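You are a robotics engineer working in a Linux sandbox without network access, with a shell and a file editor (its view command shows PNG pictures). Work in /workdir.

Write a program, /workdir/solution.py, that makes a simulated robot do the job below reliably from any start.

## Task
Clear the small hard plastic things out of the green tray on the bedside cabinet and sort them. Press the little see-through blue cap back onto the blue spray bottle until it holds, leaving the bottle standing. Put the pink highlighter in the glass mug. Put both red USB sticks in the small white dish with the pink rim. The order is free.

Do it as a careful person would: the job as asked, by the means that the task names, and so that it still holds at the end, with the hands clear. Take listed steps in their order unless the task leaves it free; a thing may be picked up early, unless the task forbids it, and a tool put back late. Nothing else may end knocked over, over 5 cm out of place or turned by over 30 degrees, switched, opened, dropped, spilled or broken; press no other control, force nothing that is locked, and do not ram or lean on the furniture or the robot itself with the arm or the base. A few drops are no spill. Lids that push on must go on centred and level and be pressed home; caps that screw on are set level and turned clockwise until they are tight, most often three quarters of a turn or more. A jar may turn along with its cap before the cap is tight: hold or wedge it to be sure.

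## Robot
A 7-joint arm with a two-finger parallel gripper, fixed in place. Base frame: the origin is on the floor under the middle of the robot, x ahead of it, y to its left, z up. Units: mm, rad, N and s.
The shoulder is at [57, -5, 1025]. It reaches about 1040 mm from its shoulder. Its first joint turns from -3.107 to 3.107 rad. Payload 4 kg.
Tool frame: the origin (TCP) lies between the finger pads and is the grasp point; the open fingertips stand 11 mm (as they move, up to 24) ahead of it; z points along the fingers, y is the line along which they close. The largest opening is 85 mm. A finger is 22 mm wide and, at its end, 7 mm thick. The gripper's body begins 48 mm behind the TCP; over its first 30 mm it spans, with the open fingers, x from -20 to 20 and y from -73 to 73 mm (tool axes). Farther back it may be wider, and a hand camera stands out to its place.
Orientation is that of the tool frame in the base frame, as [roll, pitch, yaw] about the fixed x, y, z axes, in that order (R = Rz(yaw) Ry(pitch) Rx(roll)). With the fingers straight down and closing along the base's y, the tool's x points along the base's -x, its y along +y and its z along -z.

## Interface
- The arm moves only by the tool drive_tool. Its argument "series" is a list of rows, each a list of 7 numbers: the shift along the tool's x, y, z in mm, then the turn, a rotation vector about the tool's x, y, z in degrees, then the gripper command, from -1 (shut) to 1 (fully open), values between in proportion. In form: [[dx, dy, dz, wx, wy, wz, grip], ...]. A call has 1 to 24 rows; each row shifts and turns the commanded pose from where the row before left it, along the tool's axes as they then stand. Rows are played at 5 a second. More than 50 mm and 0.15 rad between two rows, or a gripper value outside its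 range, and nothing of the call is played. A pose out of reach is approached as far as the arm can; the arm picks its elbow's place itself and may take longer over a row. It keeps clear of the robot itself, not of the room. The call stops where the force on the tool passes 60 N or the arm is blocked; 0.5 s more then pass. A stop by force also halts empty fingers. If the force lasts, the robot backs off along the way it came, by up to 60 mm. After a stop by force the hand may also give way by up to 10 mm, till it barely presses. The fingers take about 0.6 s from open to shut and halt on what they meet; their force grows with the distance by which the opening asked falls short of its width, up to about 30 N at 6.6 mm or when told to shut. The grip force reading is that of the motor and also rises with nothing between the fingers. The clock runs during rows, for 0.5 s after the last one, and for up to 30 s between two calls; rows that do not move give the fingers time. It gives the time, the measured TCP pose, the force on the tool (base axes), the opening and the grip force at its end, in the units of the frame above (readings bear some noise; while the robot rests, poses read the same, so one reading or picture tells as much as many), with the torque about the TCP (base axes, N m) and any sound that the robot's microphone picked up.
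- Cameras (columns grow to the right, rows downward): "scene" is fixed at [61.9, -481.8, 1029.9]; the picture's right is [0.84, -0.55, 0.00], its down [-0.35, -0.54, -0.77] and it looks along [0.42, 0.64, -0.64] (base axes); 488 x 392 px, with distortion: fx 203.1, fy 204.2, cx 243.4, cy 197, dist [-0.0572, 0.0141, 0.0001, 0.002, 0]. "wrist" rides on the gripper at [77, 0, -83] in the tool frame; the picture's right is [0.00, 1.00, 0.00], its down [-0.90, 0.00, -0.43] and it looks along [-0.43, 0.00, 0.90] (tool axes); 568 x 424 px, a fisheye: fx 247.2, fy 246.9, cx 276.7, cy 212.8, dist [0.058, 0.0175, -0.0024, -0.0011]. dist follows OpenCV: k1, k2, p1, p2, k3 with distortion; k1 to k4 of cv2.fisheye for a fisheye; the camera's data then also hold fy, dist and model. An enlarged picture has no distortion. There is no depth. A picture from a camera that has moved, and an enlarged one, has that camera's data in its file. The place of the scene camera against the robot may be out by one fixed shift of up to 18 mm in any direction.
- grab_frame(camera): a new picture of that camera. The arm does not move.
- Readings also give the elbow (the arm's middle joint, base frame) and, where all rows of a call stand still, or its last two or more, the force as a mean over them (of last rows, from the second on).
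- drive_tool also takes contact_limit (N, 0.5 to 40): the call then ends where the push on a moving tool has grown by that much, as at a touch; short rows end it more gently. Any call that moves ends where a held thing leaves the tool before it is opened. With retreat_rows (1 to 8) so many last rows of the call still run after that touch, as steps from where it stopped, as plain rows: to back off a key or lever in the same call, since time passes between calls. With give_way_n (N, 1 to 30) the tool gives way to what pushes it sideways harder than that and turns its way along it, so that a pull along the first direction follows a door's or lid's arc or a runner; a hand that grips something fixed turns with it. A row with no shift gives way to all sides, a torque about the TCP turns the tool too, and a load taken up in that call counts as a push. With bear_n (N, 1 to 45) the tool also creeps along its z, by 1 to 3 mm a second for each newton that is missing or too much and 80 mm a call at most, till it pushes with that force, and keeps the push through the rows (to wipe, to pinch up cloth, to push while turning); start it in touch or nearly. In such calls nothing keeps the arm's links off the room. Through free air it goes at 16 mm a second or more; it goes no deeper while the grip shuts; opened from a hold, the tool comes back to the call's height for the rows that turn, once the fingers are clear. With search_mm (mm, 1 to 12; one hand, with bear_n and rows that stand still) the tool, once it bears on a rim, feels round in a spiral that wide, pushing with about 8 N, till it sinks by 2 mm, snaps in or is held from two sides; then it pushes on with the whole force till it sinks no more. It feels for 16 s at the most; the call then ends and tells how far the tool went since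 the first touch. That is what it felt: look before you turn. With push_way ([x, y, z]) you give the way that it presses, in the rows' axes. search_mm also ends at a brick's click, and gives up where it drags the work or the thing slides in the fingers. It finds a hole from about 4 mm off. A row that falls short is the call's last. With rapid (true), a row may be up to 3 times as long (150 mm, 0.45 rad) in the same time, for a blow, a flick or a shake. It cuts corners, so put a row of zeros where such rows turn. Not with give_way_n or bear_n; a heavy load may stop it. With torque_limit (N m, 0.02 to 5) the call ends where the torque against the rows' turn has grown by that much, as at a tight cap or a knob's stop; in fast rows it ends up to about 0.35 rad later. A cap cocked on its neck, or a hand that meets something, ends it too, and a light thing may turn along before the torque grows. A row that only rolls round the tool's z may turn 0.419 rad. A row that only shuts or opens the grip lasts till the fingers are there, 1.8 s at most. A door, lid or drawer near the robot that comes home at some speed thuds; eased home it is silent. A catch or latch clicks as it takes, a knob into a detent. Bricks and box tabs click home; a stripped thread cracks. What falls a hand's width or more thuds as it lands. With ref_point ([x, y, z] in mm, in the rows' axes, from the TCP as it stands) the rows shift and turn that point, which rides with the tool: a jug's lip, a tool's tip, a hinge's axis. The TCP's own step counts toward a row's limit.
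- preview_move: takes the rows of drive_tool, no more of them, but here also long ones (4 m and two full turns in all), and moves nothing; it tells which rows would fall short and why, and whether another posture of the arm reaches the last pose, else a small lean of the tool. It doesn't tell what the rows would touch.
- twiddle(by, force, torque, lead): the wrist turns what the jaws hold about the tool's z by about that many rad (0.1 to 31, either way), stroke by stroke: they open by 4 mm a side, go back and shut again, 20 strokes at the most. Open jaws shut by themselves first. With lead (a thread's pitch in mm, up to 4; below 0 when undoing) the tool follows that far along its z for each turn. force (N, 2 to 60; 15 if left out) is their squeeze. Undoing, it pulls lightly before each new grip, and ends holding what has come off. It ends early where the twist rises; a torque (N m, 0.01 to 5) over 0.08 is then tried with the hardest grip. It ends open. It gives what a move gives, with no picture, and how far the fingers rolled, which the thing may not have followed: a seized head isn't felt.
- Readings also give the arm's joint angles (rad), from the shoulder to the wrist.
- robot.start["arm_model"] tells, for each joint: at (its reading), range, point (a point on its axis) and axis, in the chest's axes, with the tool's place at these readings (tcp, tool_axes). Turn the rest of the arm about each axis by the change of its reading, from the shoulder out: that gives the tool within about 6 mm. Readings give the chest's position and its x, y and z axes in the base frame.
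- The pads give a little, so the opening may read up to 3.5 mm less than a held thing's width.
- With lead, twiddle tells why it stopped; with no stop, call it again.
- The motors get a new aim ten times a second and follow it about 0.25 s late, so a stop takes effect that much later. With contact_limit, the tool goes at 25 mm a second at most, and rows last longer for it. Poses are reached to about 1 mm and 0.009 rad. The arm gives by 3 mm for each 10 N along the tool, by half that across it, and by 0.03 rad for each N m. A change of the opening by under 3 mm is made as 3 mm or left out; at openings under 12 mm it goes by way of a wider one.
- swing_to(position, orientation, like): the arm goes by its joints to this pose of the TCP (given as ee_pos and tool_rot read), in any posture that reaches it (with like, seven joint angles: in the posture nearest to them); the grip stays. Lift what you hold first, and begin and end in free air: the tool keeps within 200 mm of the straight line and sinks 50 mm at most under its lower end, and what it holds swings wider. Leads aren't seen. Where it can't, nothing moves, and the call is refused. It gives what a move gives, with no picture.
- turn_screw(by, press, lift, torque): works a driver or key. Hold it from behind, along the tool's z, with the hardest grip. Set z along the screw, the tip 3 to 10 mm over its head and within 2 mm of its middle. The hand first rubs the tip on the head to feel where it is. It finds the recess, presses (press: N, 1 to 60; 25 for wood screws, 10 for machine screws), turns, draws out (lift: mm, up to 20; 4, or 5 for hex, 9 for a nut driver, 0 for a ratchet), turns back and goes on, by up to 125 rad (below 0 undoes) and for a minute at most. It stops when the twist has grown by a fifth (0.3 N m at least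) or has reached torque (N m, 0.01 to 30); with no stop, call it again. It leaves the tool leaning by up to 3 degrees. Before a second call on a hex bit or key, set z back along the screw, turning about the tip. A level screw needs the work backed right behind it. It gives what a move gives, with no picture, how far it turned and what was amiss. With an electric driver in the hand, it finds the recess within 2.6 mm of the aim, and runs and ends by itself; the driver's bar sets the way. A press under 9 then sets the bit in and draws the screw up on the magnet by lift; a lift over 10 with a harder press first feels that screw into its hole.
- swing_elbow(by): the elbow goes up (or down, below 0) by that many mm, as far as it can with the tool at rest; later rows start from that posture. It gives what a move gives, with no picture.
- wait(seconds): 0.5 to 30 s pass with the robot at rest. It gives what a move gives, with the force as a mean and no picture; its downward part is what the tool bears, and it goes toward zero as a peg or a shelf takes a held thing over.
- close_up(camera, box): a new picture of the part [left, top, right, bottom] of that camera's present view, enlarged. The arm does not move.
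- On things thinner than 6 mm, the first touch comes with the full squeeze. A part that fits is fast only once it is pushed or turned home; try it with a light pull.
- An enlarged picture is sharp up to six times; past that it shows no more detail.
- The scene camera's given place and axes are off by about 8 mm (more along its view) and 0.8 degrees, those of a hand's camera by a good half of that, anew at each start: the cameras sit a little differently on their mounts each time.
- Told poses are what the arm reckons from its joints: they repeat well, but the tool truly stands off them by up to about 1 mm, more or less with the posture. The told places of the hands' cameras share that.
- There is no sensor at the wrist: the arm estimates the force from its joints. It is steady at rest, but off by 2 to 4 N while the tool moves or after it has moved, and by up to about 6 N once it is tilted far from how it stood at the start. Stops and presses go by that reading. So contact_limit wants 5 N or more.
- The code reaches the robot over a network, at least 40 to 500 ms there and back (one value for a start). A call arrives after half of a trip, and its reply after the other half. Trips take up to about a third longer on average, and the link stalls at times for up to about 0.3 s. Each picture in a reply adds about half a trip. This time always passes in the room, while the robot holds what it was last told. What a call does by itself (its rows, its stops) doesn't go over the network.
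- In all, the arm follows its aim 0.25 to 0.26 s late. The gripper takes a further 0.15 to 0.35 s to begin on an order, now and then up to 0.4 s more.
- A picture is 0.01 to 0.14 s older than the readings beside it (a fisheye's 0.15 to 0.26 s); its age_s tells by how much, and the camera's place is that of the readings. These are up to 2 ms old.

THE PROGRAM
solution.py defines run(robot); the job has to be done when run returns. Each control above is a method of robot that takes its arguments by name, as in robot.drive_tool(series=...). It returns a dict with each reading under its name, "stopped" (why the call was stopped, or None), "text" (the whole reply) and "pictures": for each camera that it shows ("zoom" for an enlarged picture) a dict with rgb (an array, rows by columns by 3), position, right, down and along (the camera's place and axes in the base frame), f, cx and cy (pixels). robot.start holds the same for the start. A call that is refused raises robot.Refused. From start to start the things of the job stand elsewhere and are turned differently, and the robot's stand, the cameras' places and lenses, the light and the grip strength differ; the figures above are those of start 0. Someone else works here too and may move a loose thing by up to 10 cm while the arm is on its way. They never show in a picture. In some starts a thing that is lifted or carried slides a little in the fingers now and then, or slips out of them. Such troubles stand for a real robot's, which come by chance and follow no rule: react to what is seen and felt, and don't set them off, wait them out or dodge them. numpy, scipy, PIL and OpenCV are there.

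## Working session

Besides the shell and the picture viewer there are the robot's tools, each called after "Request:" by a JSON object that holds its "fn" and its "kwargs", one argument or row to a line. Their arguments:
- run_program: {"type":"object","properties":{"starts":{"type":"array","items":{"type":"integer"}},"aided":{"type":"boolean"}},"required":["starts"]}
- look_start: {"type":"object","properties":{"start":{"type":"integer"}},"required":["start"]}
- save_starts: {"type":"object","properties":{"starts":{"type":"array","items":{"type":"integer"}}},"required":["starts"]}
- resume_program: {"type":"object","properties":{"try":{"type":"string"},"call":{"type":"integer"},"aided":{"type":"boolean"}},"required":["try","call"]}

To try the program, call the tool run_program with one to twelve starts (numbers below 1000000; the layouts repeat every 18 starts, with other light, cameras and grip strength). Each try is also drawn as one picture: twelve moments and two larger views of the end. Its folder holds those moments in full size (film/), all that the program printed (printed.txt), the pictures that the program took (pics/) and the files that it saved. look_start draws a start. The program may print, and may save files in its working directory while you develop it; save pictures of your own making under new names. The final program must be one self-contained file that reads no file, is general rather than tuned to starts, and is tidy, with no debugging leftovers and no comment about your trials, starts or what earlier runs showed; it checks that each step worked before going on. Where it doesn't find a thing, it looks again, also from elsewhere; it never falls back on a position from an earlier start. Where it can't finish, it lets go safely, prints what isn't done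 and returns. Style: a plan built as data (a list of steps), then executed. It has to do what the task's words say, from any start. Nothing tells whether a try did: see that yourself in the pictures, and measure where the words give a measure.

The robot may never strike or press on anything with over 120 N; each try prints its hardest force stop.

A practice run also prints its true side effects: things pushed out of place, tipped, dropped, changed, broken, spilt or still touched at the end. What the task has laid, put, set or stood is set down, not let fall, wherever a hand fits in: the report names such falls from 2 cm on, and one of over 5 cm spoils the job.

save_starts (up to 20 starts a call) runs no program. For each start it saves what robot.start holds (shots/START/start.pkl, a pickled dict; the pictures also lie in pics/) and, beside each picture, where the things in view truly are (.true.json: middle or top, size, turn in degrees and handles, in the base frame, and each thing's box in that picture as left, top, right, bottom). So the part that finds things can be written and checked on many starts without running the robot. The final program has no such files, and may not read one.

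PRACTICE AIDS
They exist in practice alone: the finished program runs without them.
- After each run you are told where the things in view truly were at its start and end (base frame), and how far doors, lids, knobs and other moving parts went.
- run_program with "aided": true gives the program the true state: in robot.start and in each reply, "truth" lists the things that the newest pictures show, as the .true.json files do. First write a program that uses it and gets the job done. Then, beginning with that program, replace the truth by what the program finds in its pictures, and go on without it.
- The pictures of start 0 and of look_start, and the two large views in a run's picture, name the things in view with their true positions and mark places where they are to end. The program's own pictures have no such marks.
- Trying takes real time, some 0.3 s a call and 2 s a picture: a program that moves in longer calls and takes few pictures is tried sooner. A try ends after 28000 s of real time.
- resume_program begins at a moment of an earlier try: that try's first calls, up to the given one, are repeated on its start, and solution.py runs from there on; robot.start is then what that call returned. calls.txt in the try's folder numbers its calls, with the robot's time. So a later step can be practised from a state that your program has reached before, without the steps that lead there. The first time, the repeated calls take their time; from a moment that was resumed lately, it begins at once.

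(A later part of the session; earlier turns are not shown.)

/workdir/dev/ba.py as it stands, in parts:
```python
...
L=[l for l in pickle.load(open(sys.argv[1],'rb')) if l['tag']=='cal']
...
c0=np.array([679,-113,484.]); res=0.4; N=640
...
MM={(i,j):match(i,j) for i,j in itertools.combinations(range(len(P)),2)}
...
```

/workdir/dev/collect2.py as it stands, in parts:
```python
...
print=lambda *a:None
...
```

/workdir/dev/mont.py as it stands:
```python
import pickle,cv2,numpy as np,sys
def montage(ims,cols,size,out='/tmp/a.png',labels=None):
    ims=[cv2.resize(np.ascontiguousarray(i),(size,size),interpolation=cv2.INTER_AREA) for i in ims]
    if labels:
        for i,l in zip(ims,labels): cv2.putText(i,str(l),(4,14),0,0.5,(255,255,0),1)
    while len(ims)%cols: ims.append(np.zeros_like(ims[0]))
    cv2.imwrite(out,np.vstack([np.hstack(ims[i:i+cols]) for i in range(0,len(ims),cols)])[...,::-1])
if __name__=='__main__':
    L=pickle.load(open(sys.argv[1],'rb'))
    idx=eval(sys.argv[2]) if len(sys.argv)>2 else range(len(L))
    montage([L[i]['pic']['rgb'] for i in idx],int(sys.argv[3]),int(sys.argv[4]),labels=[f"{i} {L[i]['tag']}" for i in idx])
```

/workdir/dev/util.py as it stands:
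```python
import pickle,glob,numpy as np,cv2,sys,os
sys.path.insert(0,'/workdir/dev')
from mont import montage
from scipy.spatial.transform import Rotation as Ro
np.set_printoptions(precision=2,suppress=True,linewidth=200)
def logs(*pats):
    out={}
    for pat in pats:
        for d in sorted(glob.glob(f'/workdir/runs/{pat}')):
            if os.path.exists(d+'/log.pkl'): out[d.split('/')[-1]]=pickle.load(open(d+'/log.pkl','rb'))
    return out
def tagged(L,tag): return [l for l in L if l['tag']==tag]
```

```bash
cd /workdir; cat dev/collect.py; cat dev/ba.py; cat shots/0/pics/000_wrist.true.json | head -120
```

```text
import builtins
P=builtins.print
print=lambda *a:None
KEYS=('clock','ee_pos','tool_rot','wrist_force','torque','gripper','joint','elbow','chest','mean force')
def extra(r): return [l[:70] for l in r['text'].split('\n') if not l.startswith(KEYS) and 'changed by as much' not in l]
class Lost(Exception): pass
def run(robot):
    a=Arm(robot); K={}
    def upd(r):
        us=[]
        for t in r.get('truth') or []:
            if t['name']=='usb stick': us.append(t)
            elif t['name'] in('highlighter','spray cap','glass mug','trinket dish','blue spray bottle','small tray'):
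                if t['name'] in K and t['name'] not in moved and np.linalg.norm(np.array(t['centre'])-K[t['name']]['centre'])>6: P('MOVED',t['name'],K[t['name']]['centre'],t['centre'],K[t['name']]['yaw'],t['yaw'],t['tilt'],'at',stage[0])
                K[t['name']]=t
        if us: K['us']=us
    moved=set(); stage=['start']
    def snap(half,c=(277,213),tag=''):
        stage[0]=tag; r=a.snap(half,c,tag); upd(r); return r
    C=lambda n:np.array(K[n]['centre'])
    def go(p,R,**kw):
        a.go(p,R,**kw); e=extra(a.r); err=np.linalg.norm(a.pose()[0]-p)
        if e or (err>4 and 'contact_limit' not in kw): P('  ',stage[0],e,round(err,1),np.array(a.r['joint angles']))
        elb.append(a.r['elbow'])
        if a.g==-1 and held[0] and a.r['gripper_width']<5: raise Lost()
    held=[False]; elb=[]
    def inhand(name,tag):
        r=snap(130,(277,230),tag); p,R=a.pose()
        ts=[t for t in r['truth'] if t['name']==name]
        if ts:
            t=min(ts,key=lambda t:np.linalg.norm(t['centre']-p)); P('  ',tag,R.T@(t['centre']-p),t['tilt'],a.r['gripper_width'])
    def lost(name):
        held[0]=False; p,R=a.pose(); robot.wait(seconds=2); a.go([p[0]-30,p[1]-30,760],down(225),g=1); r=snap(200,tag='lost')
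        P('LOST',name,'near',p,[(t['centre'],t['tilt'],t['yaw']) for t in r['truth'] if t['name']==name])
    upd(robot.start)
    a.r=robot.swing_to(position=[430,-60,820],orientation=list(Ro.from_matrix(down(205)).as_euler('xyz')),like=[-0.14,0.55,0,1.9,0,0.7,-2.55])
    snap(200,tag='look'); go([430,120,820],down(215)); snap(200,tag='look')
    dish=C('trinket dish'); mid=C('highlighter')+[-20,165,0]; mid[2]=0
    go(mid+790*Z-40*hv(45)+70*hv(-45),down(225)); snap(170,(277,180),'over')
    go(mid+790*Z-40*hv(45)-70*hv(-45),down(225)); snap(170,(277,180),'over')
    go(mid+680*Z-140*hv(45),down(225,0)); snap(110,(277,290),'fing'); grip(a,0); snap(60,(277,290),'fing'); grip(a,32)
    try:
        R=down(315,35)
        for k in range(2):
            pen=C('highlighter'); d=hv(K['highlighter']['yaw']); d*=np.sign(d@hv(315)); R=down(np.degrees(np.arctan2(d[1],d[0])),35)
            corner=pen-42*d; corner[2]=478; p=corner-R@np.array([-11,0,24.3])
            go(p+70*Z+(1-k)*45*hv(225),R); snap(130,(277,200),tag='pen')
        go(p,R,contact_limit=8); grip(a,0); moved.add('highlighter'); held[0]=True; go(p+40*Z,R); inhand('highlighter','penheld')
        tip=R.T@(pen+61*d+0.5*Z-p); R2=down(225,-40)
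        mug=C('glass mug')-19.5*hv(K['glass mug']['yaw']); goal=mug-10*hv(45); goal[2]=481
        go(p+150*Z,R); go(goal+100*Z-R2@tip-70*hv(45),R2); inhand('highlighter','mugnear')
        mug=C('glass mug')-19.5*hv(K['glass mug']['yaw']); goal=mug-10*hv(45); goal[2]=481
        go(goal+100*Z-R2@tip,R2); inhand('highlighter','mugover')
        go(goal+12*Z-R2@tip,R2); go(goal-10*Z-R2@tip,R2,contact_limit=5,step=4); P('   tip',a.pose()[0]+R2@tip-goal)
        held[0]=False; grip(a,30); go(a.pose()[0]-70*R2[:,2]+20*Z,R2); snap(140,tag='mugdone'); P('   pen',C('highlighter')-mug,K['highlighter']['tilt'])
        go(a.pose()[0]+40*Z-30*hv(45),R2)
    except Lost: lost('highlighter')
    for side in (1,-1):
      try:
        R=down(315,12); go(C('small tray')+170*Z,R,g=gcmd(32)); snap(130,(277,200),'tray')
        us=[t for t in K['us'] if np.linalg.norm((t['centre']-C('trinket dish'))[:2])>55]
        t=max(us,key=lambda t:np.array(t['centre'])@hv(225)); u=np.array(t['centre']); d=hv(t['yaw']); d*=np.sign(d@hv(315)); R=down(np.degrees(np.arctan2(d[1],d[0])),12)
        c=u-2*d; c[2]=477.5+11*np.sin(np.radians(12)); p=c-R@np.array([0,0,24.3])
        go(p+60*Z,R); snap(100,(277,200),'usb'); go(p,R,contact_limit=8); grip(a,0); held[0]=True; go(p+45*Z,R); inhand('usb stick','usbheld')
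        q=p+(C('trinket dish')-u)*[1,1,0]+side*14*hv(45)
        go(q+50*Z,R); inhand('usb stick','dish'); q=p+(C('trinket dish')-u)*[1,1,0]+side*14*hv(45); go(q+20*Z,R); go(q+5*Z,R,contact_limit=5,step=3); held[0]=False; grip(a,25); go(q+80*Z,R); snap(130,(277,200),'dishdone')
      except Lost: lost('usb stick')
    try:
        R=down(200,-15); go(C('small tray')+170*Z,R,g=gcmd(44)); snap(130,(277,200),'tray')
        cap=C('spray cap'); c=cap.copy(); c[2]=484; p=c-R@np.array([0,0,24.])
        go(p+60*Z+40*hv(110),R); snap(70,(277,190),'cap'); go(p+60*Z,R); snap(70,(277,190),'cap'); go(p,R,contact_limit=8); grip(a,0); held[0]=True; moved.add('spray cap')
        off=R.T@(cap-a.pose()[0]); go(p+45*Z,R); inhand('spray cap','capheld')
        R=down(225,-15); seat=C('blue spray bottle'); seat[2]=652; q=seat-R@off
        go((p+q)/2*[1,1,0]+(q[2]+30)*Z-30*hv(45),R); go(q+30*Z-45*hv(45),R); inhand('spray cap','capnear'); snap(55,(277,270),'capzoom')
        seat=C('blue spray bottle'); seat[2]=652; q=seat-R@off
        go(q+26*Z,R); go(q+26*Z,R); snap(70,(277,250),'caphover')
        go(q+4*Z,R,contact_limit=6); go(q+4*Z,R); snap(55,(277,270),'caplow')
        go(q-6*Z,R,contact_limit=5,step=2); snap(55,(277,270),'captouch'); 
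        a.r=robot.drive_tool(series=[[0]*6+[-1]]*10,bear_n=12,push_way=list(R.T@-Z)); P('   press',a.pose()[0]-q,a.r['wrist_force'],extra(a.r)); snap(55,(277,270),'cappress')
        a.r=robot.drive_tool(series=[list(R.T@(3*Z))+[0,0,0,-1]]*4+[[0]*6+[-1]]*2); snap(55,(277,270),'cappull'); P('   pull',a.pose()[0]-q,a.r['wrist_force'],C('blue spray bottle'),C('spray cap'))
        go(q-8*Z,R,contact_limit=5,step=2); held[0]=False; grip(a,44); go(q+50*Z,R); snap(70,(277,220),'capdone')
    except Lost: lost('spray cap')
    go(mid+790*Z-40*hv(45),down(225),g=1); snap(170,(277,180),'end')
    E=np.array(elb); P('elbow max y',E[:,1].max(),'min z',E[:,2].min())
    a.save()
import pickle,cv2,numpy as np,sys,time,itertools
from scipy.optimize import least_squares
from scipy.spatial.transform import Rotation as Ro
np.set_printoptions(precision=2,suppress=True,linewidth=200)
L=[l for l in pickle.load(open(sys.argv[1],'rb')) if l['tag']=='cal']
P=[l['pic'] for l in L]
Rs=np.array([np.column_stack([p['right'],p['down'],p['along']]) for p in P]); Cs=np.array([p['position'] for p in P])
c0=np.array([679,-113,484.]); res=0.4; N=640
def plane(ij): return np.concatenate([c0[:2]+(ij-N/2)*res,np.full(ij.shape[:-1]+(1,),c0[2])],-1)
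G=plane(np.dstack(np.meshgrid(np.arange(N),np.arange(N))).astype(float))
def rect(i):
    p=P[i]; q=(G-Cs[i])@Rs[i]
    g=cv2.cvtColor(p['rgb'],cv2.COLOR_RGB2GRAY).astype(np.float32)
    return cv2.remap(g,(p['cx']+p['f']*q[...,0]/q[...,2]).astype(np.float32),(p['cy']+p['f']*q[...,1]/q[...,2]).astype(np.float32),cv2.INTER_CUBIC)
M=[cv2.GaussianBlur(rect(i),(0,0),0.8) for i in range(len(P))]
def match(i,j,h=9,s=36):
    pts=cv2.goodFeaturesToTrack(M[i],150,0.01,8,blockSize=7)[:,0].astype(int); out=[]
    for x,y in pts:
        if min(x,y)<h+s or max(x,y)>=N-h-s: continue
        t=M[i][y-h:y+h+1,x-h:x+h+1]
        if t.min()<=0: continue
        r=cv2.matchTemplate(M[j][y-h-s:y+h+s+1,x-h-s:x+h+s+1],t,cv2.TM_CCOEFF_NORMED)
        v,u=np.unravel_index(r.argmax(),r.shape)
        if r[v,u]<0.9 or min(u,v)<1 or max(u,v)>=2*s: continue
        g=np.array([r[v,u+1]-r[v,u-1],r[v+1,u]-r[v-1,u]])/2
        xy=(r[v+1,u+1]+r[v-1,u-1]-r[v+1,u-1]-r[v-1,u+1])/4
        H=-np.array([[r[v,u+1]+r[v,u-1]-2*r[v,u],xy],[xy,r[v+1,u]+r[v-1,u]-2*r[v,u]]])
        if np.linalg.eigvalsh(H)[0]<0.01: continue
        d=np.linalg.solve(H,g)
        out.append([x,y,x+u-s+d[0],y+v-s+d[1]])
    return np.array(out).reshape(-1,4)
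def ray(i,ij):
    r=(plane(ij)-Cs[i])@Rs[i]; return r/np.linalg.norm(r,axis=1,keepdims=True)
t0=time.time()
MM={(i,j):match(i,j) for i,j in itertools.combinations(range(len(P)),2)}
print(time.time()-t0,{k:len(v) for k,v in MM.items()})
def pairs(idx):
    I,J,A,B=[],[],[],[]
    for i,j in itertools.combinations(idx,2):
        m=MM[i,j]; I+=[i]*len(m);J+=[j]*len(m);A.append(ray(i,m[:,:2]));B.append(ray(j,m[:,2:]))
    return np.array(I),np.array(J),np.vstack(A),np.vstack(B)
def tri(x,I,J,A,B):
    D=Ro.from_rotvec(x[3:]/200).as_matrix()
    C=Cs+Rs@x[:3]; R=Rs@D
    a=np.einsum('nij,nj->ni',R[I],A); b=np.einsum('nij,nj->ni',R[J],B)
    n=np.cross(a,b); s=np.linalg.norm(n,axis=1); d=C[J]-C[I]
    ta=np.einsum('ni,ni->n',np.cross(d,b),n)/s**2
    return np.einsum('ni,ni->n',d,n)/s*220/ta, C[I]+a*ta[:,None], ta,s
if __name__=='__main__':
  for idx in [range(8),[0,2,3,4,5],[0,1,2,3],[1,2,3,6,7],[0,2,4,5]]:
    Q=pairs(idx)
    e,X,t,s=tri(np.zeros(6),*Q); k=(abs(e)<15)&(t>120)&(t<400)&(s>0.1)
    Q=[m[k] for m in Q]; x=np.zeros(6)
    for sc in (2,0.5,0.2):
        r=least_squares(lambda x:np.r_[tri(x,*Q)[0],x*0.03],x,loss='cauchy',f_scale=sc); x=r.x
    e,X,t,s=tri(x,*Q); k=abs(e)<0.4
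    print(list(idx),len(e),k.sum(),'x',x,'med %.2f'%np.median(abs(e)),'z',np.percentile(X[k,2],[5,25,50,75,95]), 'sd',np.sqrt(np.diag(np.linalg.inv(r.jac.T@r.jac)))*0.15)
{"time_s": 0.0, "things": [{"name": "blue spray bottle", "centre": [745.0, 245.0, 555.0], "size": [41.0, 41.0, 167.0], "yaw": 55.0, "tilt": 0, "foot_top_z": [472.0, 639.0], "box": [487, 247, 555, 322]}, {"name": "highlighter", "centre": [732.0, -95.0, 484.0], "size": [122.0, 17.0, 17.0], "yaw": -45.0, "tilt": 0, "foot_top_z": [476.0, 493.0], "box": [380, 246, 414, 275]}, {"name": "glass mug", "centre": [798.0, 176.0, 516.0], "size": [115.0, 76.0, 88.0], "yaw": 45.0, "tilt": 0, "foot_top_z": [472.0, 560.0], "handles": [[834.0, 212.0, 522.0]], "box": [455, 260, 509, 316]}, {"name": "usb stick", "centre": [728.0, -134.0, 480.0], "size": [58.0, 18.0, 9.0], "yaw": -45.0, "tilt": 0, "foot_top_z": [476.0, 485.0], "box": [356, 255, 383, 277]}, {"name": "trinket dish", "centre": [536.0, 99.0, 484.0], "size": [110.0, 110.0, 24.0], "yaw": -11.0, "tilt": 0, "foot_top_z": [472.0, 496.0], "box": [472, 148, 516, 207]}, {"name": "usb stick", "centre": [755.0, -79.0, 480.0], "size": [58.0, 18.0, 9.0], "yaw": -45.0, "tilt": 0, "foot_top_z": [476.0, 485.0], "box": [384, 265, 404, 280]}, {"name": "small tray", "centre": [750.0, -113.0, 484.0], "size": [200.0, 140.0, 25.0], "yaw": -45.0, "tilt": 0, "foot_top_z": [472.0, 497.0], "box": [320, 224, 432, 319]}]}
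```

```bash
cd /workdir; python3 dev/mont.py runs/011_start2/log.pkl "range(18)" 6 300; cp /tmp/a.png /tmp/a1.png; python3 - <<'E'
import sys; sys.path.insert(0,'dev')
from util import *
A=logs('011_*')
ims=[tagged(L,'fing40')[0]['pic']['rgb'] for L in A.values()]
montage(ims,4,450,'/tmp/b.png',list(A))
E
```

```text
(no output)
```

View /tmp/a1.png

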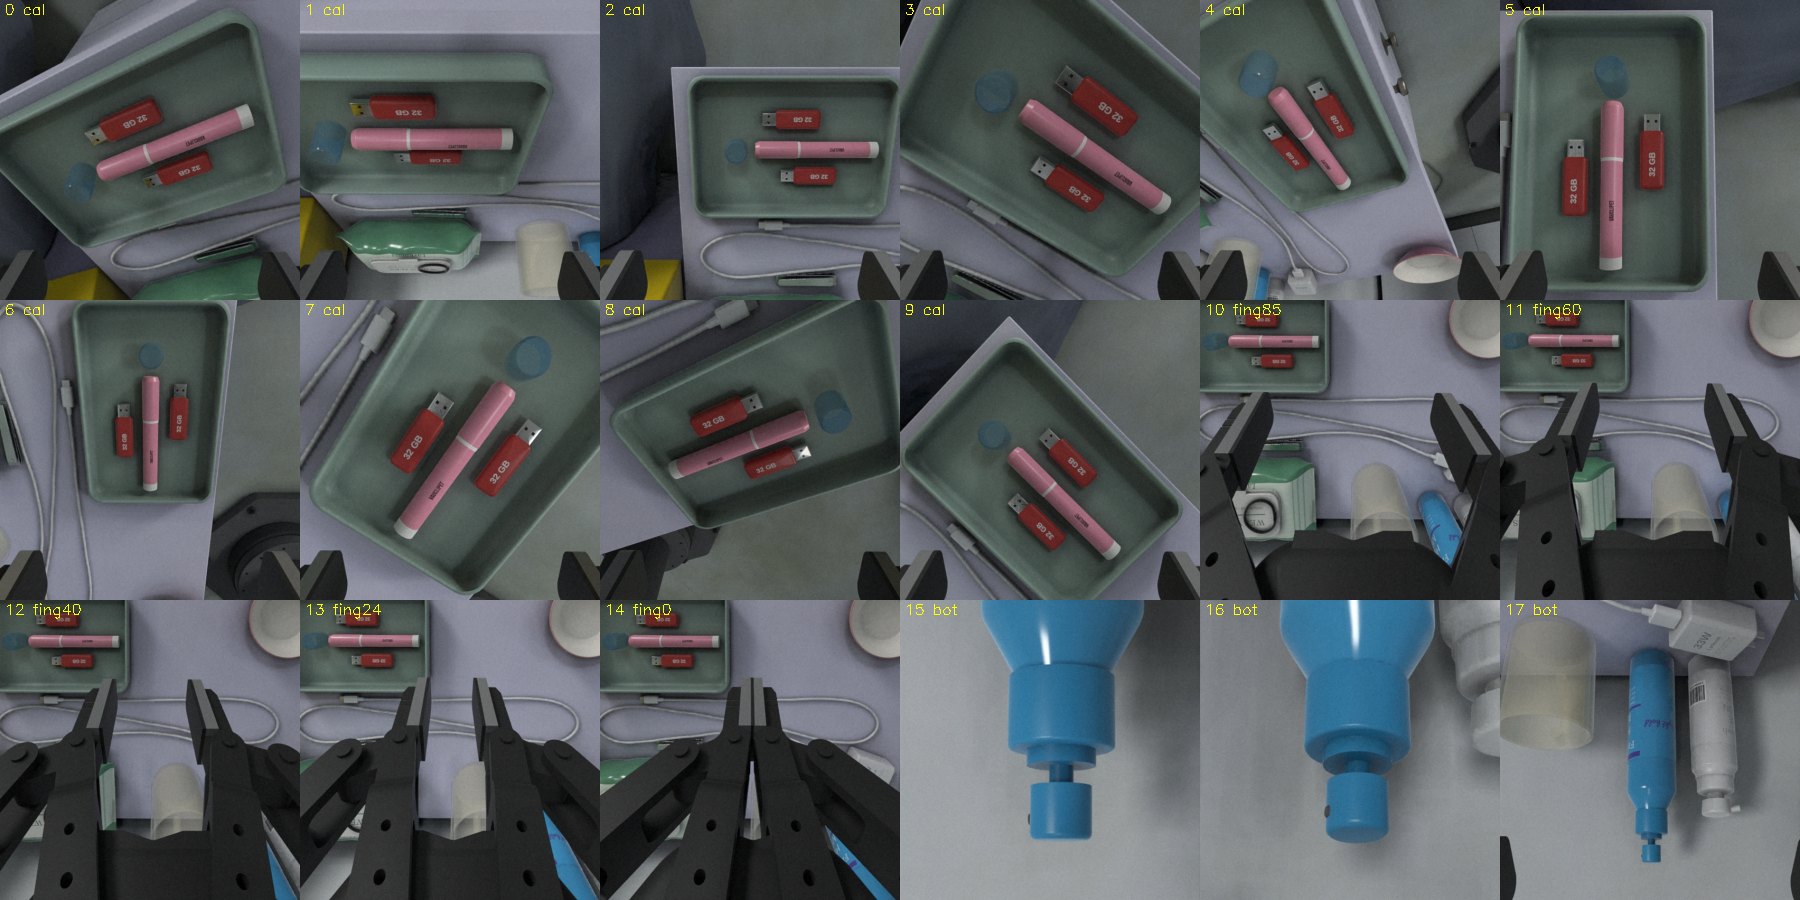

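View /tmp/b.png

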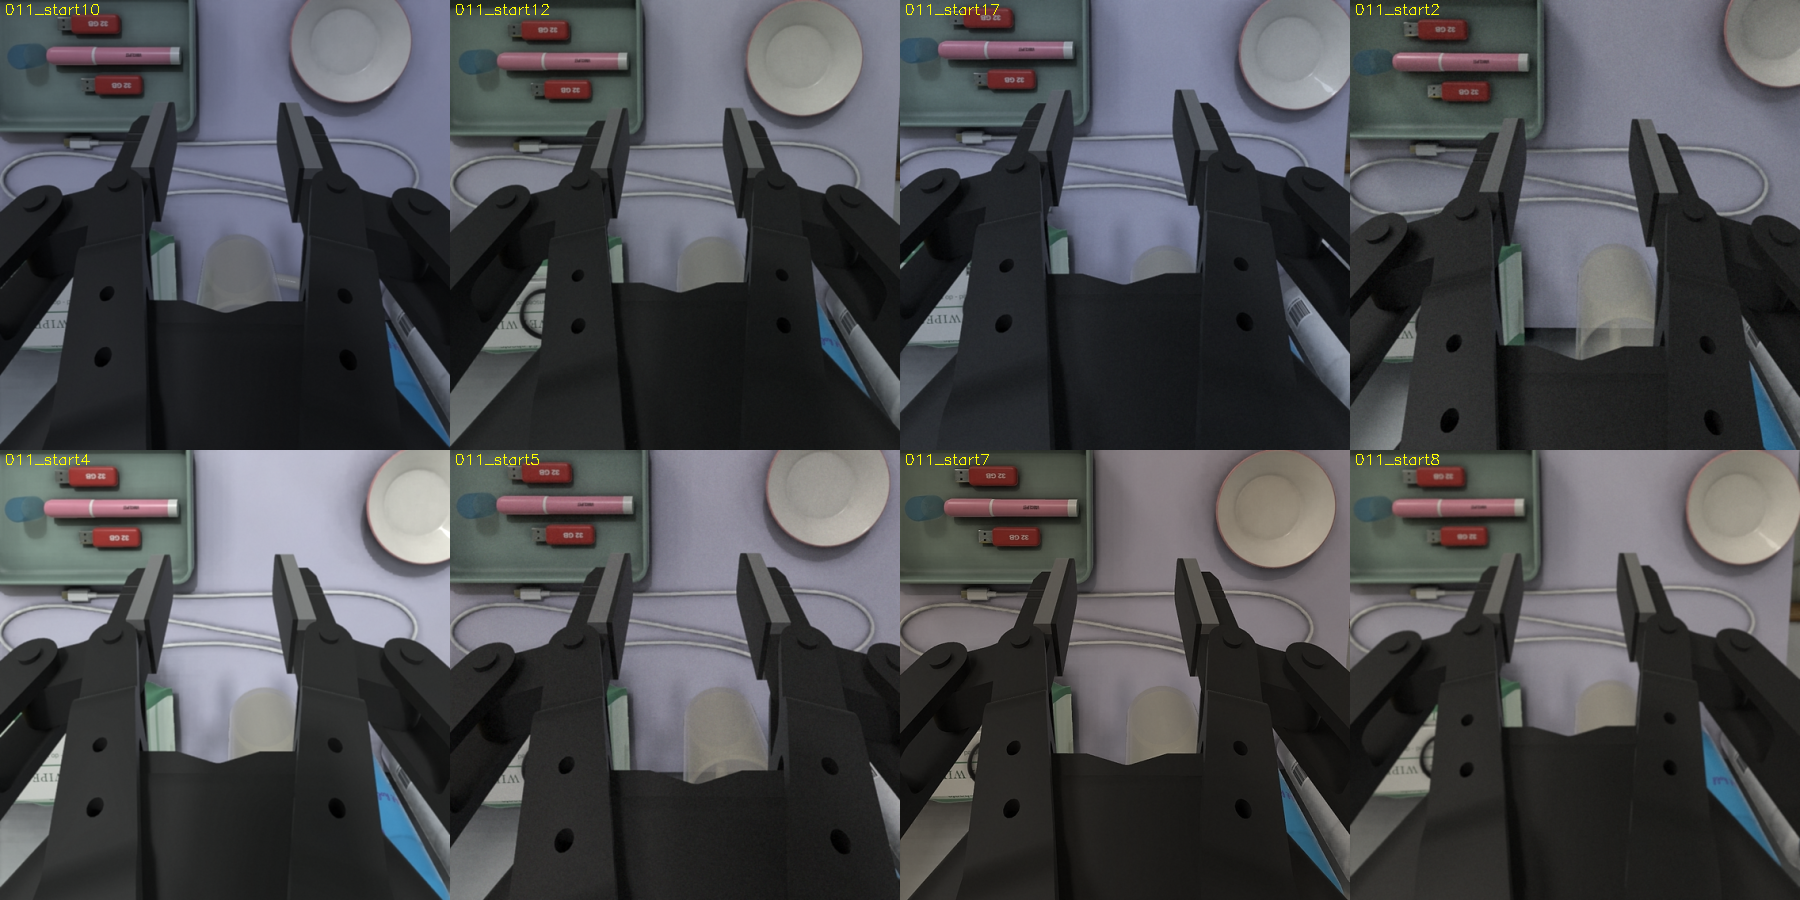

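```bash
cd /workdir; python3 - <<'E'
s=open('dev/ba.py').read()
s=s.replace("c0=np.array([679,-113,484.]); res=0.4; N=640","T={t['name']:t for t in L[0]['truth']}; c0=np.array(T['highlighter']['centre']); c0[2]=484; res=0.4; N=640")
s=s.replace("for idx in [range(8),[0,2,3,4,5],[0,1,2,3],[1,2,3,6,7],[0,2,4,5]]:","for idx in [range(10),[0,2,3,4,5,9],[1,3,6,7,8]]:")
s=s.replace("print(time.time()-t0,{k:len(v) for k,v in MM.items()})","")
open('dev/ba.py','w').write(s)
E
for s in 2 4 5 7 8 10 12 17; do echo $s; python3 dev/ba.py runs/011_start$s/log.pkl; done
```

```text
2
[0, 1, 2, 3, 4, 5, 6, 7, 8, 9] 1414 745 x [-1.67 -4.39  2.6   0.24 -0.22  0.  ] med 0.36 z [477.76 483.   485.11 486.09 492.3 ] sd [0.06 0.06 0.09 0.05 0.05 0.11]
[0, 2, 3, 4, 5, 9] 510 248 x [-1.4  -4.31  3.87  0.54 -0.41  0.19] med 0.48 z [478.23 483.24 485.21 489.65 492.21] sd [0.08 0.13 0.13 0.1  0.09 0.15]
[1, 3, 6, 7, 8] 314 199 x [-0.18 -5.18  4.01 -0.01 -2.18  3.54] med 0.27 z [475.53 482.39 484.27 485.   490.11] sd [0.2  0.12 0.29 0.08 0.23 0.45]
4
[0, 1, 2, 3, 4, 5, 6, 7, 8, 9] 1292 747 x [ 1.93  1.36 -0.91  1.29 -1.47  0.86] med 0.30 z [476.63 483.48 485.63 486.58 492.71] sd [0.06 0.06 0.08 0.05 0.05 0.09]
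[0, 2, 3, 4, 5, 9] 437 283 x [ 2.63  0.6  -0.1   1.23 -2.    0.85] med 0.22 z [478.09 484.58 485.27 488.73 493.21] sd [0.1  0.19 0.16 0.13 0.11 0.18]
[1, 3, 6, 7, 8] 288 188 x [ 1.32  1.74 -1.29  1.3  -0.57 -0.91] med 0.12 z [478.1  485.82 486.37 487.5  493.23] sd [0.16 0.13 0.28 0.07 0.21 0.45]
5
[0, 1, 2, 3, 4, 5, 6, 7, 8, 9] 1366 653 x [-3.73  2.93  5.05  1.3  -0.72  1.71] med 0.44 z [477.38 483.86 485.94 488.08 493.15] sd [0.07 0.08 0.1  0.06 0.06 0.11]
[0, 2, 3, 4, 5, 9] 499 251 x [-4.32 -1.75  7.6  -1.37 -2.31  3.99] med 0.39 z [474.94 481.63 485.32 487.86 493.69] sd [0.13 0.18 0.18 0.13 0.14 0.21]
[1, 3, 6, 7, 8] 304 185 x [-4.23  2.99  4.35  1.4   0.05  0.09] med 0.21 z [477.47 484.45 486.03 486.7  492.91] sd [0.18 0.15 0.3  0.07 0.23 0.49]
7
[0, 1, 2, 3, 4, 5, 6, 7, 8, 9] 1232 703 x [-0.51 -0.62 -5.27  0.29 -0.35  0.53] med 0.34 z [477.44 484.16 485.89 487.86 492.98] sd [0.07 0.08 0.08 0.06 0.06 0.1 ]
[0, 2, 3, 4, 5, 9] 440 278 x [-0.89 -2.2  -2.86 -0.58 -0.52  0.96] med 0.21 z [476.48 483.2  485.15 488.43 493.64] sd [0.1  0.21 0.17 0.15 0.09 0.15]
[1, 3, 6, 7, 8] 268 166 x [ 1.17 -2.1  -4.15 -0.17 -2.63  5.27] med 0.21 z [475.95 482.44 484.1  484.82 491.21] sd [0.24 0.16 0.45 0.08 0.3  0.65]
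8
[0, 1, 2, 3, 4, 5, 6, 7, 8, 9] 1293 718 x [  0.61  -1.36 -10.2   -1.81   2.04   0.78] med 0.31 z [477.82 483.96 485.85 487.88 493.39] sd [0.06 0.07 0.07 0.05 0.05 0.08]
[0, 2, 3, 4, 5, 9] 454 311 x [  1.    -0.22 -11.44  -1.33   2.14   0.64] med 0.17 z [477.6  483.62 486.55 488.78 494.07] sd [0.1  0.22 0.18 0.15 0.09 0.15]
[1, 3, 6, 7, 8] 276 186 x [ 0.92 -2.11 -8.15 -1.47  1.14  2.67] med 0.13 z [475.84 483.06 484.06 485.59 490.99] sd [0.21 0.13 0.32 0.07 0.26 0.52]
10
[0, 1, 2, 3, 4, 5, 6, 7, 8, 9] 1294 810 x [-0.52  0.9  -1.61 -0.82 -1.37 -0.25] med 0.27 z [477.46 484.14 486.11 487.32 493.18] sd [0.06 0.07 0.07 0.05 0.05 0.08]
[0, 2, 3, 4, 5, 9] 447 287 x [-0.85 -0.48 -0.42 -1.63 -1.63 -0.07] med 0.18 z [475.61 481.87 484.5  487.25 492.76] sd [0.08 0.19 0.15 0.13 0.08 0.14]
[1, 3, 6, 7, 8] 294 181 x [-0.55  1.18 -3.62 -1.   -1.18 -0.4 ] med 0.16 z [479.12 486.03 486.92 487.49 493.74] sd [0.18 0.13 0.32 0.07 0.23 0.51]
12
[0, 1, 2, 3, 4, 5, 6, 7, 8, 9] 1306 776 x [ -0.45  -1.26 -12.75   1.39   0.12   0.1 ] med 0.30 z [476.53 483.42 485.26 486.64 492.51] sd [0.07 0.08 0.08 0.06 0.06 0.1 ]
[0, 2, 3, 4, 5, 9] 455 292 x [ -0.04  -1.76 -13.45   0.71   0.1   -0.98] med 0.22 z [476.62 483.61 485.86 486.76 492.84] sd [0.11 0.17 0.17 0.12 0.1  0.14]
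[1, 3, 6, 7, 8] 291 189 x [ -0.37  -2.09 -11.66   1.4   -0.3    1.47] med 0.15 z [475.95 483.13 483.67 485.8  490.58] sd [0.23 0.17 0.34 0.08 0.26 0.56]
17
[0, 1, 2, 3, 4, 5, 6, 7, 8, 9] 1252 814 x [ 0.07  7.84 -2.47 -0.36  0.88  1.02] med 0.17 z [477.69 484.88 485.63 487.41 492.71] sd [0.05 0.06 0.06 0.05 0.05 0.07]
[0, 2, 3, 4, 5, 9] 406 285 x [-0.14  7.37 -2.02 -0.6   0.79  1.32] med 0.11 z [476.31 482.98 485.3  488.45 492.29] sd [0.08 0.12 0.12 0.09 0.08 0.11]
[1, 3, 6, 7, 8] 313 184 x [ 0.28  7.78 -2.28 -0.33  0.56  2.02] med 0.15 z [478.33 485.2  485.56 486.36 492.86] sd [0.18 0.14 0.33 0.06 0.24 0.52]
```

```bash
cd /workdir; python3 - <<'E'
import sys; sys.path.insert(0,'dev')
from util import *
A=logs('011_start4')
L=list(A.values())[0]
ims=[(255*(tagged(L,t)[0]['pic']['rgb']/255.)**0.55).astype(np.uint8) for t in ('fing85','fing0')]
montage(ims,2,950,'/tmp/b.png')
for t in ('fing85','fing60','fing40','fing24','fing0'):
    l=tagged(L,t)[0]; print(l['r']['gripper_width'],{k:v for k,v in l['pic'].items() if k!='rgb'})
E
```

```text
85.2 {'position': array([534.8,  -1.1, 788.6]), 'right': array([-0.71,  0.71, -0.  ]), 'down': array([0.71, 0.7 , 0.1 ]), 'along': array([ 0.07,  0.07, -1.  ]), 'f': 412.4, 'cx': 283.0, 'cy': 80.6, 'age_s': 0.172}
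60.0 {'position': array([534.8,  -1.1, 788.6]), 'right': array([-0.71,  0.71, -0.  ]), 'down': array([0.71, 0.7 , 0.1 ]), 'along': array([ 0.07,  0.07, -1.  ]), 'f': 412.4, 'cx': 283.0, 'cy': 80.6, 'age_s': 0.191}
40.4 {'position': array([534.8,  -1.1, 788.6]), 'right': array([-0.71,  0.71, -0.  ]), 'down': array([0.71, 0.7 , 0.1 ]), 'along': array([ 0.07,  0.07, -1.  ]), 'f': 412.4, 'cx': 283.0, 'cy': 80.6, 'age_s': 0.164}
24.4 {'position': array([534.8,  -1.1, 788.6]), 'right': array([-0.71,  0.71, -0.  ]), 'down': array([0.71, 0.7 , 0.1 ]), 'along': array([ 0.07,  0.07, -1.  ]), 'f': 412.4, 'cx': 283.0, 'cy': 80.6, 'age_s': 0.174}
0.0 {'position': array([534.8,  -1.1, 788.6]), 'right': array([-0.71,  0.71, -0.  ]), 'down': array([0.71, 0.7 , 0.1 ]), 'along': array([ 0.07,  0.07, -1.  ]), 'f': 412.4, 'cx': 283.0, 'cy': 80.6, 'age_s': 0.197}
```

View /tmp/b.png

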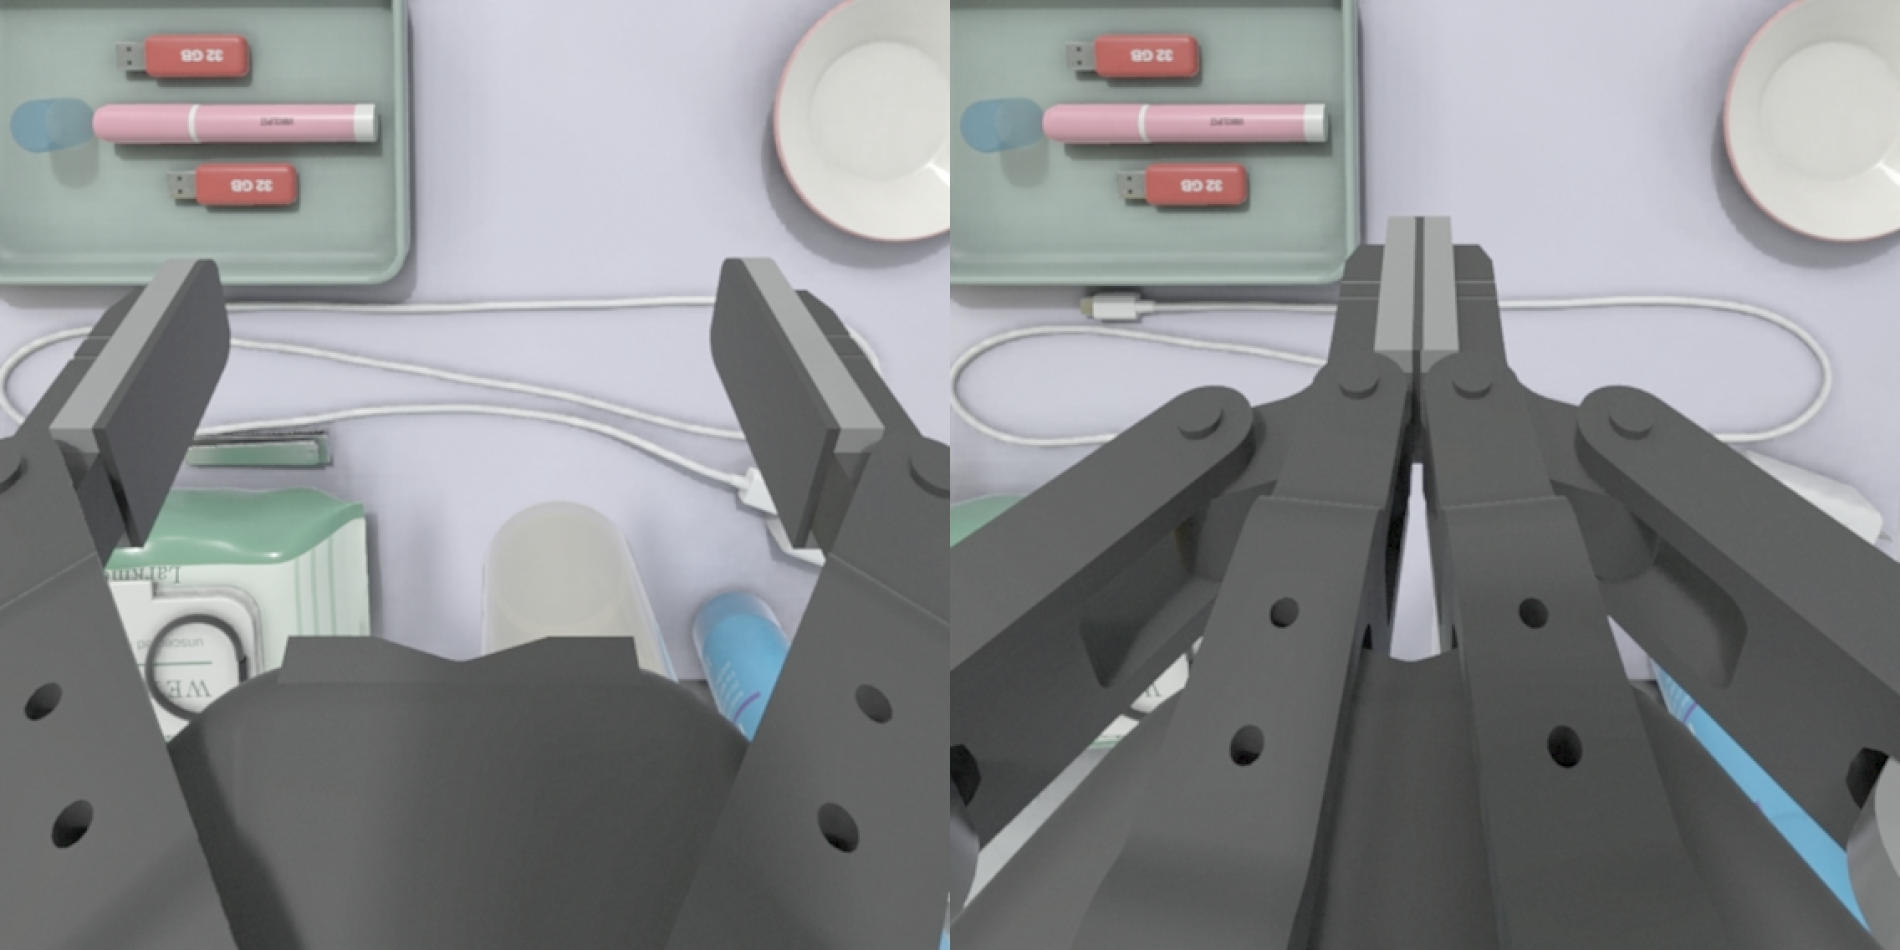

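```bash
cd /workdir; cat > dev/fing0.py <<'E'
import sys; sys.path.insert(0,'dev')
from util import *
np.set_printoptions(precision=4)
A=logs('011_*')
cs=[];Rs=[]
for L in A.values():
  for l in L:
    p=l['pic']; R=Ro.from_euler('xyz',l['r']['tool_rot']).as_matrix()
    cs.append(R.T@(p['position']-l['r']['ee_pos'])); Rs.append(R.T@np.column_stack([p['right'],p['down'],p['along']]))
print(np.mean(cs,0),np.std(cs,0)); print(np.mean(Rs,0),np.std(Rs,0)); print(p['right'],p['position'],l['r']['tool_rot'],l['r']['ee_pos'])
np.set_printoptions(precision=2)
C=np.mean(cs,0); K=np.mean(Rs,0)
x=np.array([1.93,1.36,-0.91,1.29,-1.47,0.86])
C=C+K@x[:3]; K=K@Ro.from_rotvec(x[3:]/200).as_matrix()
def bp(px,ax,val):
    u,v=np.array(px)*568/950
    d=K@np.array([(u-283)/412.4,(v-80.6)/412.4,1]); return C+d*(val-C[ax])/d[ax]
for n,px,ax,val in [('L side outer bottom',(52,430),0,11),('L side inner bottom',(96,430),0,11),('L side outer top',(168,262),0,11),('L side inner top',(195,260),0,11),('R outer bottom',(882,430),0,11),('R inner bottom',(838,430),0,11),('R outer top',(770,262),0,11),
  ('L far bottom',(144,546),0,-11),('L far top',(231,345),0,-11),('R far bottom',(792,547),0,-11),('R far top',(710,345),0,-11),('L near top inner',(213,262),0,11),
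  ('c tip L',(437,217),0,11),('c tip R',(501,217),0,11),('c bot L',(425,350),0,11),('c bot R',(509,350),0,11)]:
    print(n,bp(px,ax,val))
for X in (15,20,25,30,35):
    print(X,[bp(px,0,X) for px in [(290,636),(375,636),(461,661),(548,637),(632,637)]])
for X in (15,19.5):
    print(X,[bp(px,0,X) for px in [(104,570),(168,742),(825,570),(750,742)]])
E
python3 dev/fing0.py
```

```text
[ 76.9888   0.0109 -83.3304] [0.5936 0.2612 0.3599]
[[-0.0001 -0.9027 -0.4303]
 [ 1.     -0.0002  0.0003]
 [-0.0003 -0.4303  0.9027]] [[0.0014 0.0005 0.0011]
 [0.     0.0015 0.0012]
 [0.0013 0.0011 0.0005]]
[-0.7057  0.7085  0.0023] [418.4 -10.7 681.3] [3.136, 0.778, -2.361] [498.4, 69.1, 675.8]
L side outer bottom [ 11.   -48.06 -26.57]
L side inner bottom [ 11.   -42.89 -26.58]
L side outer top [ 11.   -47.96   6.65]
L side inner top [ 11.   -43.8    7.17]
R outer bottom [ 11.    48.52 -26.75]
R inner bottom [ 11.    43.45 -26.74]
R outer top [11.   48.21  6.12]
L far bottom [-11.   -42.25 -25.76]
L far top [-11.   -42.99  11.98]
R far bottom [-11.    42.62 -25.93]
R far top [-11.    43.44  11.68]
L near top inner [ 11.   -40.7    6.61]
c tip L [11.   -5.44 19.92]
c tip R [11.    5.92 19.84]
c bot L [ 11.    -5.3  -13.48]
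c bot R [ 11.     5.92 -13.52]
15 [array([ 15.  , -13.69, -51.02]), array([ 15.  ,  -6.71, -51.02]), array([ 15.  ,   0.38, -52.85]), array([ 15.  ,   7.46, -51.08]), array([ 15.  ,  14.32, -51.08])]
20 [array([ 20.  , -12.41, -53.78]), array([ 20.  ,  -6.  , -53.77]), array([ 20.  ,   0.51, -55.46]), array([ 20.  ,   7.01, -53.84]), array([ 20.  ,  13.31, -53.83])]
25 [array([ 25.  , -11.13, -56.53]), array([ 25.  ,  -5.29, -56.53]), array([ 25.  ,   0.64, -58.06]), array([ 25.  ,   6.56, -56.59]), array([ 25.  ,  12.29, -56.58])]
30 [array([ 30.  ,  -9.86, -59.29]), array([ 30.  ,  -4.59, -59.29]), array([ 30.  ,   0.76, -60.67]), array([ 30.  ,   6.11, -59.34]), array([ 30.  ,  11.28, -59.34])]
35 [array([ 35.  ,  -8.58, -62.05]), array([ 35.  ,  -3.88, -62.04]), array([ 35.  ,   0.89, -63.28]), array([ 35.  ,   5.65, -62.09]), array([ 35.  ,  10.27, -62.09])]
15 [array([ 15.  , -31.68, -45.58]), array([ 15.  , -20.83, -58.15]), array([ 15.  ,  32.53, -45.59]), array([ 15.  ,  21.42, -58.09])]
19.5 [array([ 19.5 , -29.21, -48.46]), array([ 19.5 , -19.16, -60.11]), array([ 19.5 ,  30.28, -48.47]), array([ 19.5 ,  19.99, -60.05])]
```

```bash
cd /workdir; cat > dev/fing1.py <<'E'
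import sys; sys.path.insert(0,'dev')
from util import *
from scipy.optimize import least_squares
from scipy.ndimage import map_coordinates, gaussian_filter
C0=np.array([77,0,-83.3]); a=np.radians(25.49)
K0=np.array([[0,-np.cos(a),-np.sin(a)],[1,0,0],[0,-np.sin(a),np.cos(a)]])
# (picture, end a, end b, bright side as a direction in the tool frame for y>0)
SEG=[
('o',(11,48.3,-24),(11,48.3,-8),(0,-1,0)),
('o',(11,43.1,-24),(11,43.1,4),(0,1,0)),
('o',(11,44,-26.6),(11,47.5,-26.6),(0,0,1)),
('o',(-11,42.5,-24),(-11,42.5,4),(0,-1,0)),
('o',(-5,42.5,11),(5,42.5,11),(0,-1,0)),
('o',(20,7.5,-53.8),(20,12,-53.8),(0,0,1)),
('o',(20,1,-55.2),(20,5.5,-54.05),(0,0,1)),
('o',(19.5,28.8,-49.5),(19.5,20.5,-59),(0,-1,0)),
('c',(11,5.6,-11),(11,5.6,9),(0,-1,0)),
('c',(11,1.5,-13.5),(11,4.8,-13.5),(0,0,1)),
('c',(11,1.5,19.9),(11,4.8,19.9),None),
]
def cam(x): return C0+K0@x[:3],K0@Ro.from_rotvec(x[3:6]/200).as_matrix()
def proj(p,x,X):
    C,K=cam(x); q=(X-C)@K; f=p['f']*(1+(x[6]/200 if len(x)>6 else 0)); return q[...,:2]/q[...,2:]*f+[p['cx'],p['cy']]
def samples(S,which):
    X=[];T=[];B=[];I=[]
    for i,((w,_,_,b),(A,E)) in enumerate(zip(SEG,S)):
        if w!=which: continue
        for m in ([1,1,1],[1,-1,1]):
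            n=12
            t=np.linspace(0,1,n)[:,None]; X.append((A+(E-A)*t)*m); T.append(np.tile((E-A)*m/np.linalg.norm(E-A),(n,1))); B.append(np.tile(np.array(b or (0,0,0))*m,(n,1))); I+=[i]*n
    return np.vstack(X),np.vstack(T),np.vstack(B),np.array(I)
def normals(p,x,X,T,B):
    u=proj(p,x,X); t=proj(p,x,X+T*.1)-u; n=t[:,::-1]*[1,-1]/np.linalg.norm(t,axis=1,keepdims=True)
    s=np.sign(np.sum(n*(proj(p,x,X+B*.1)-u),1)); return u,n*np.where(s==0,1,s)[:,None],s!=0
def gray(p): return np.sqrt(p['rgb'].astype(np.float32).mean(2))
def coarse(P,S):
    g=np.arange(-18,18.1,1.); G=np.stack(np.meshgrid(g,g,g,indexing='ij'),-1).reshape(-1,3); sc=0
    for w,p in P.items():
        X,T,B,I=samples(S,w); u,n,pol=normals(p,np.zeros(6),X,T,B); im=np.log(p['rgb'].astype(np.float32).mean(2)+10)
        gx,gy=gaussian_filter(im,2.5,order=(0,1)),gaussian_filter(im,2.5,order=(1,0))
        for k in np.flatnonzero(pol)[::2]:
            q=(X[k]-C0)@K0-G; uv=np.clip(np.rint(q[:,:2]/q[:,2:]*p['f']+[p['cx'],p['cy']]).astype(int),0,567)
            sc=sc+np.clip(gx[uv[:,1],uv[:,0]]*n[k,0]+gy[uv[:,1],uv[:,0]]*n[k,1],-0.05,0.05)
    return np.r_[G[sc.argmax()],0,0,0]
def measure(p,x,S,w,reach):
    X,T,B,I=samples(S,w); u,n,pol=normals(p,x,X,T,B)
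    s=np.arange(-reach-2,reach+2.01,0.25); t=n[:,::-1]*[1,-1]; im=p['rgb'].astype(np.float32).mean(2)
    pr=0
    for o in (-1,0,1):
        q=u[:,None]+n[:,None]*s[None,:,None]+o*t[:,None]; pr=pr+map_coordinates(im,[q[...,1],q[...,0]],order=1,mode='nearest')/3
    from scipy.ndimage import gaussian_filter1d
    d=gaussian_filter1d(pr,3,axis=1,order=1); d=np.where(pol[:,None],d,abs(d))[:,7:-7]; s=s[7:-7]
    k=np.clip(d.argmax(1),1,len(s)-2); r=np.arange(len(k)); a,b,c=d[r,k-1],d[r,k],d[r,k+1]
    ok=(b>=a)&(b>=c)&(b>0.3); off=s[k]+0.25*(a-c)/(2*(a-2*b+c)-1e-9)
    return u+n*off[:,None],n,ok
def res(P,x,S,M):
    return np.concatenate([np.sum((proj(P[w],x,samples(S,w)[0])-M[w][0])*M[w][1],1)[M[w][2]] for w in P])
def calib(P,S):
    x=coarse(P,S)
    for reach in (7,4,2.5,2):
        M={w:measure(P[w],x,S,w,reach) for w in P}
        x=least_squares(lambda x:np.r_[res(P,x,S,M),x[3:]*0.1],x,loss='cauchy',f_scale=reach/5).x
    return x,M
S0=np.array([[s[1],s[2]] for s in SEG],float)
if __name__=='__main__':
    A=logs('011_*'); ims=[]
    for k,L in A.items():
        P={'o':tagged(L,'fing85')[0]['pic'],'c':tagged(L,'fing0')[0]['pic']}
        x,M=calib(P,S0); r=res(P,x,S0,M); print(k,x,len(r),np.median(abs(r)))
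        im=(255*(P['o']['rgb']/255.)**0.55).astype(np.uint8).copy()
        for u in proj(P['o'],x,samples(S0,'o')[0]): cv2.circle(im,tuple(np.rint(u).astype(int)),1,(255,0,0),-1)
        ims.append(im)
    montage(ims,4,480,'/tmp/a.png')
E
time python3 dev/fing1.py
```

```text
011_start10 [-0.05  1.9   0.14  0.26 -1.32 -0.95] 248 0.2788357959025507
011_start12 [-0.93 -1.65 -8.77 -0.66  0.47  1.49] 240 0.37493992482479566
011_start17 [-0.44  4.15 -0.2  -4.53  1.5  -0.87] 221 0.2658731245798186
011_start2 [-0.97 -1.02  2.75  4.77 -0.47 -0.68] 205 0.3800249301405421
011_start4 [ 1.25  1.5  -0.71  1.   -0.54  0.13] 252 0.3553160046967828
011_start5 [-2.56  3.41  4.91  2.42 -1.97  1.56] 230 0.3098045884076627
011_start7 [-0.74 -0.26 -2.67  1.02  0.56 -0.35] 250 0.32705195607935045
011_start8 [ 0.22 -1.61 -8.62 -3.51  2.4  -0.72] 245 0.4314376087648134
real	0m4.733s
user	0m4.731s
sys	0m0.180s
```

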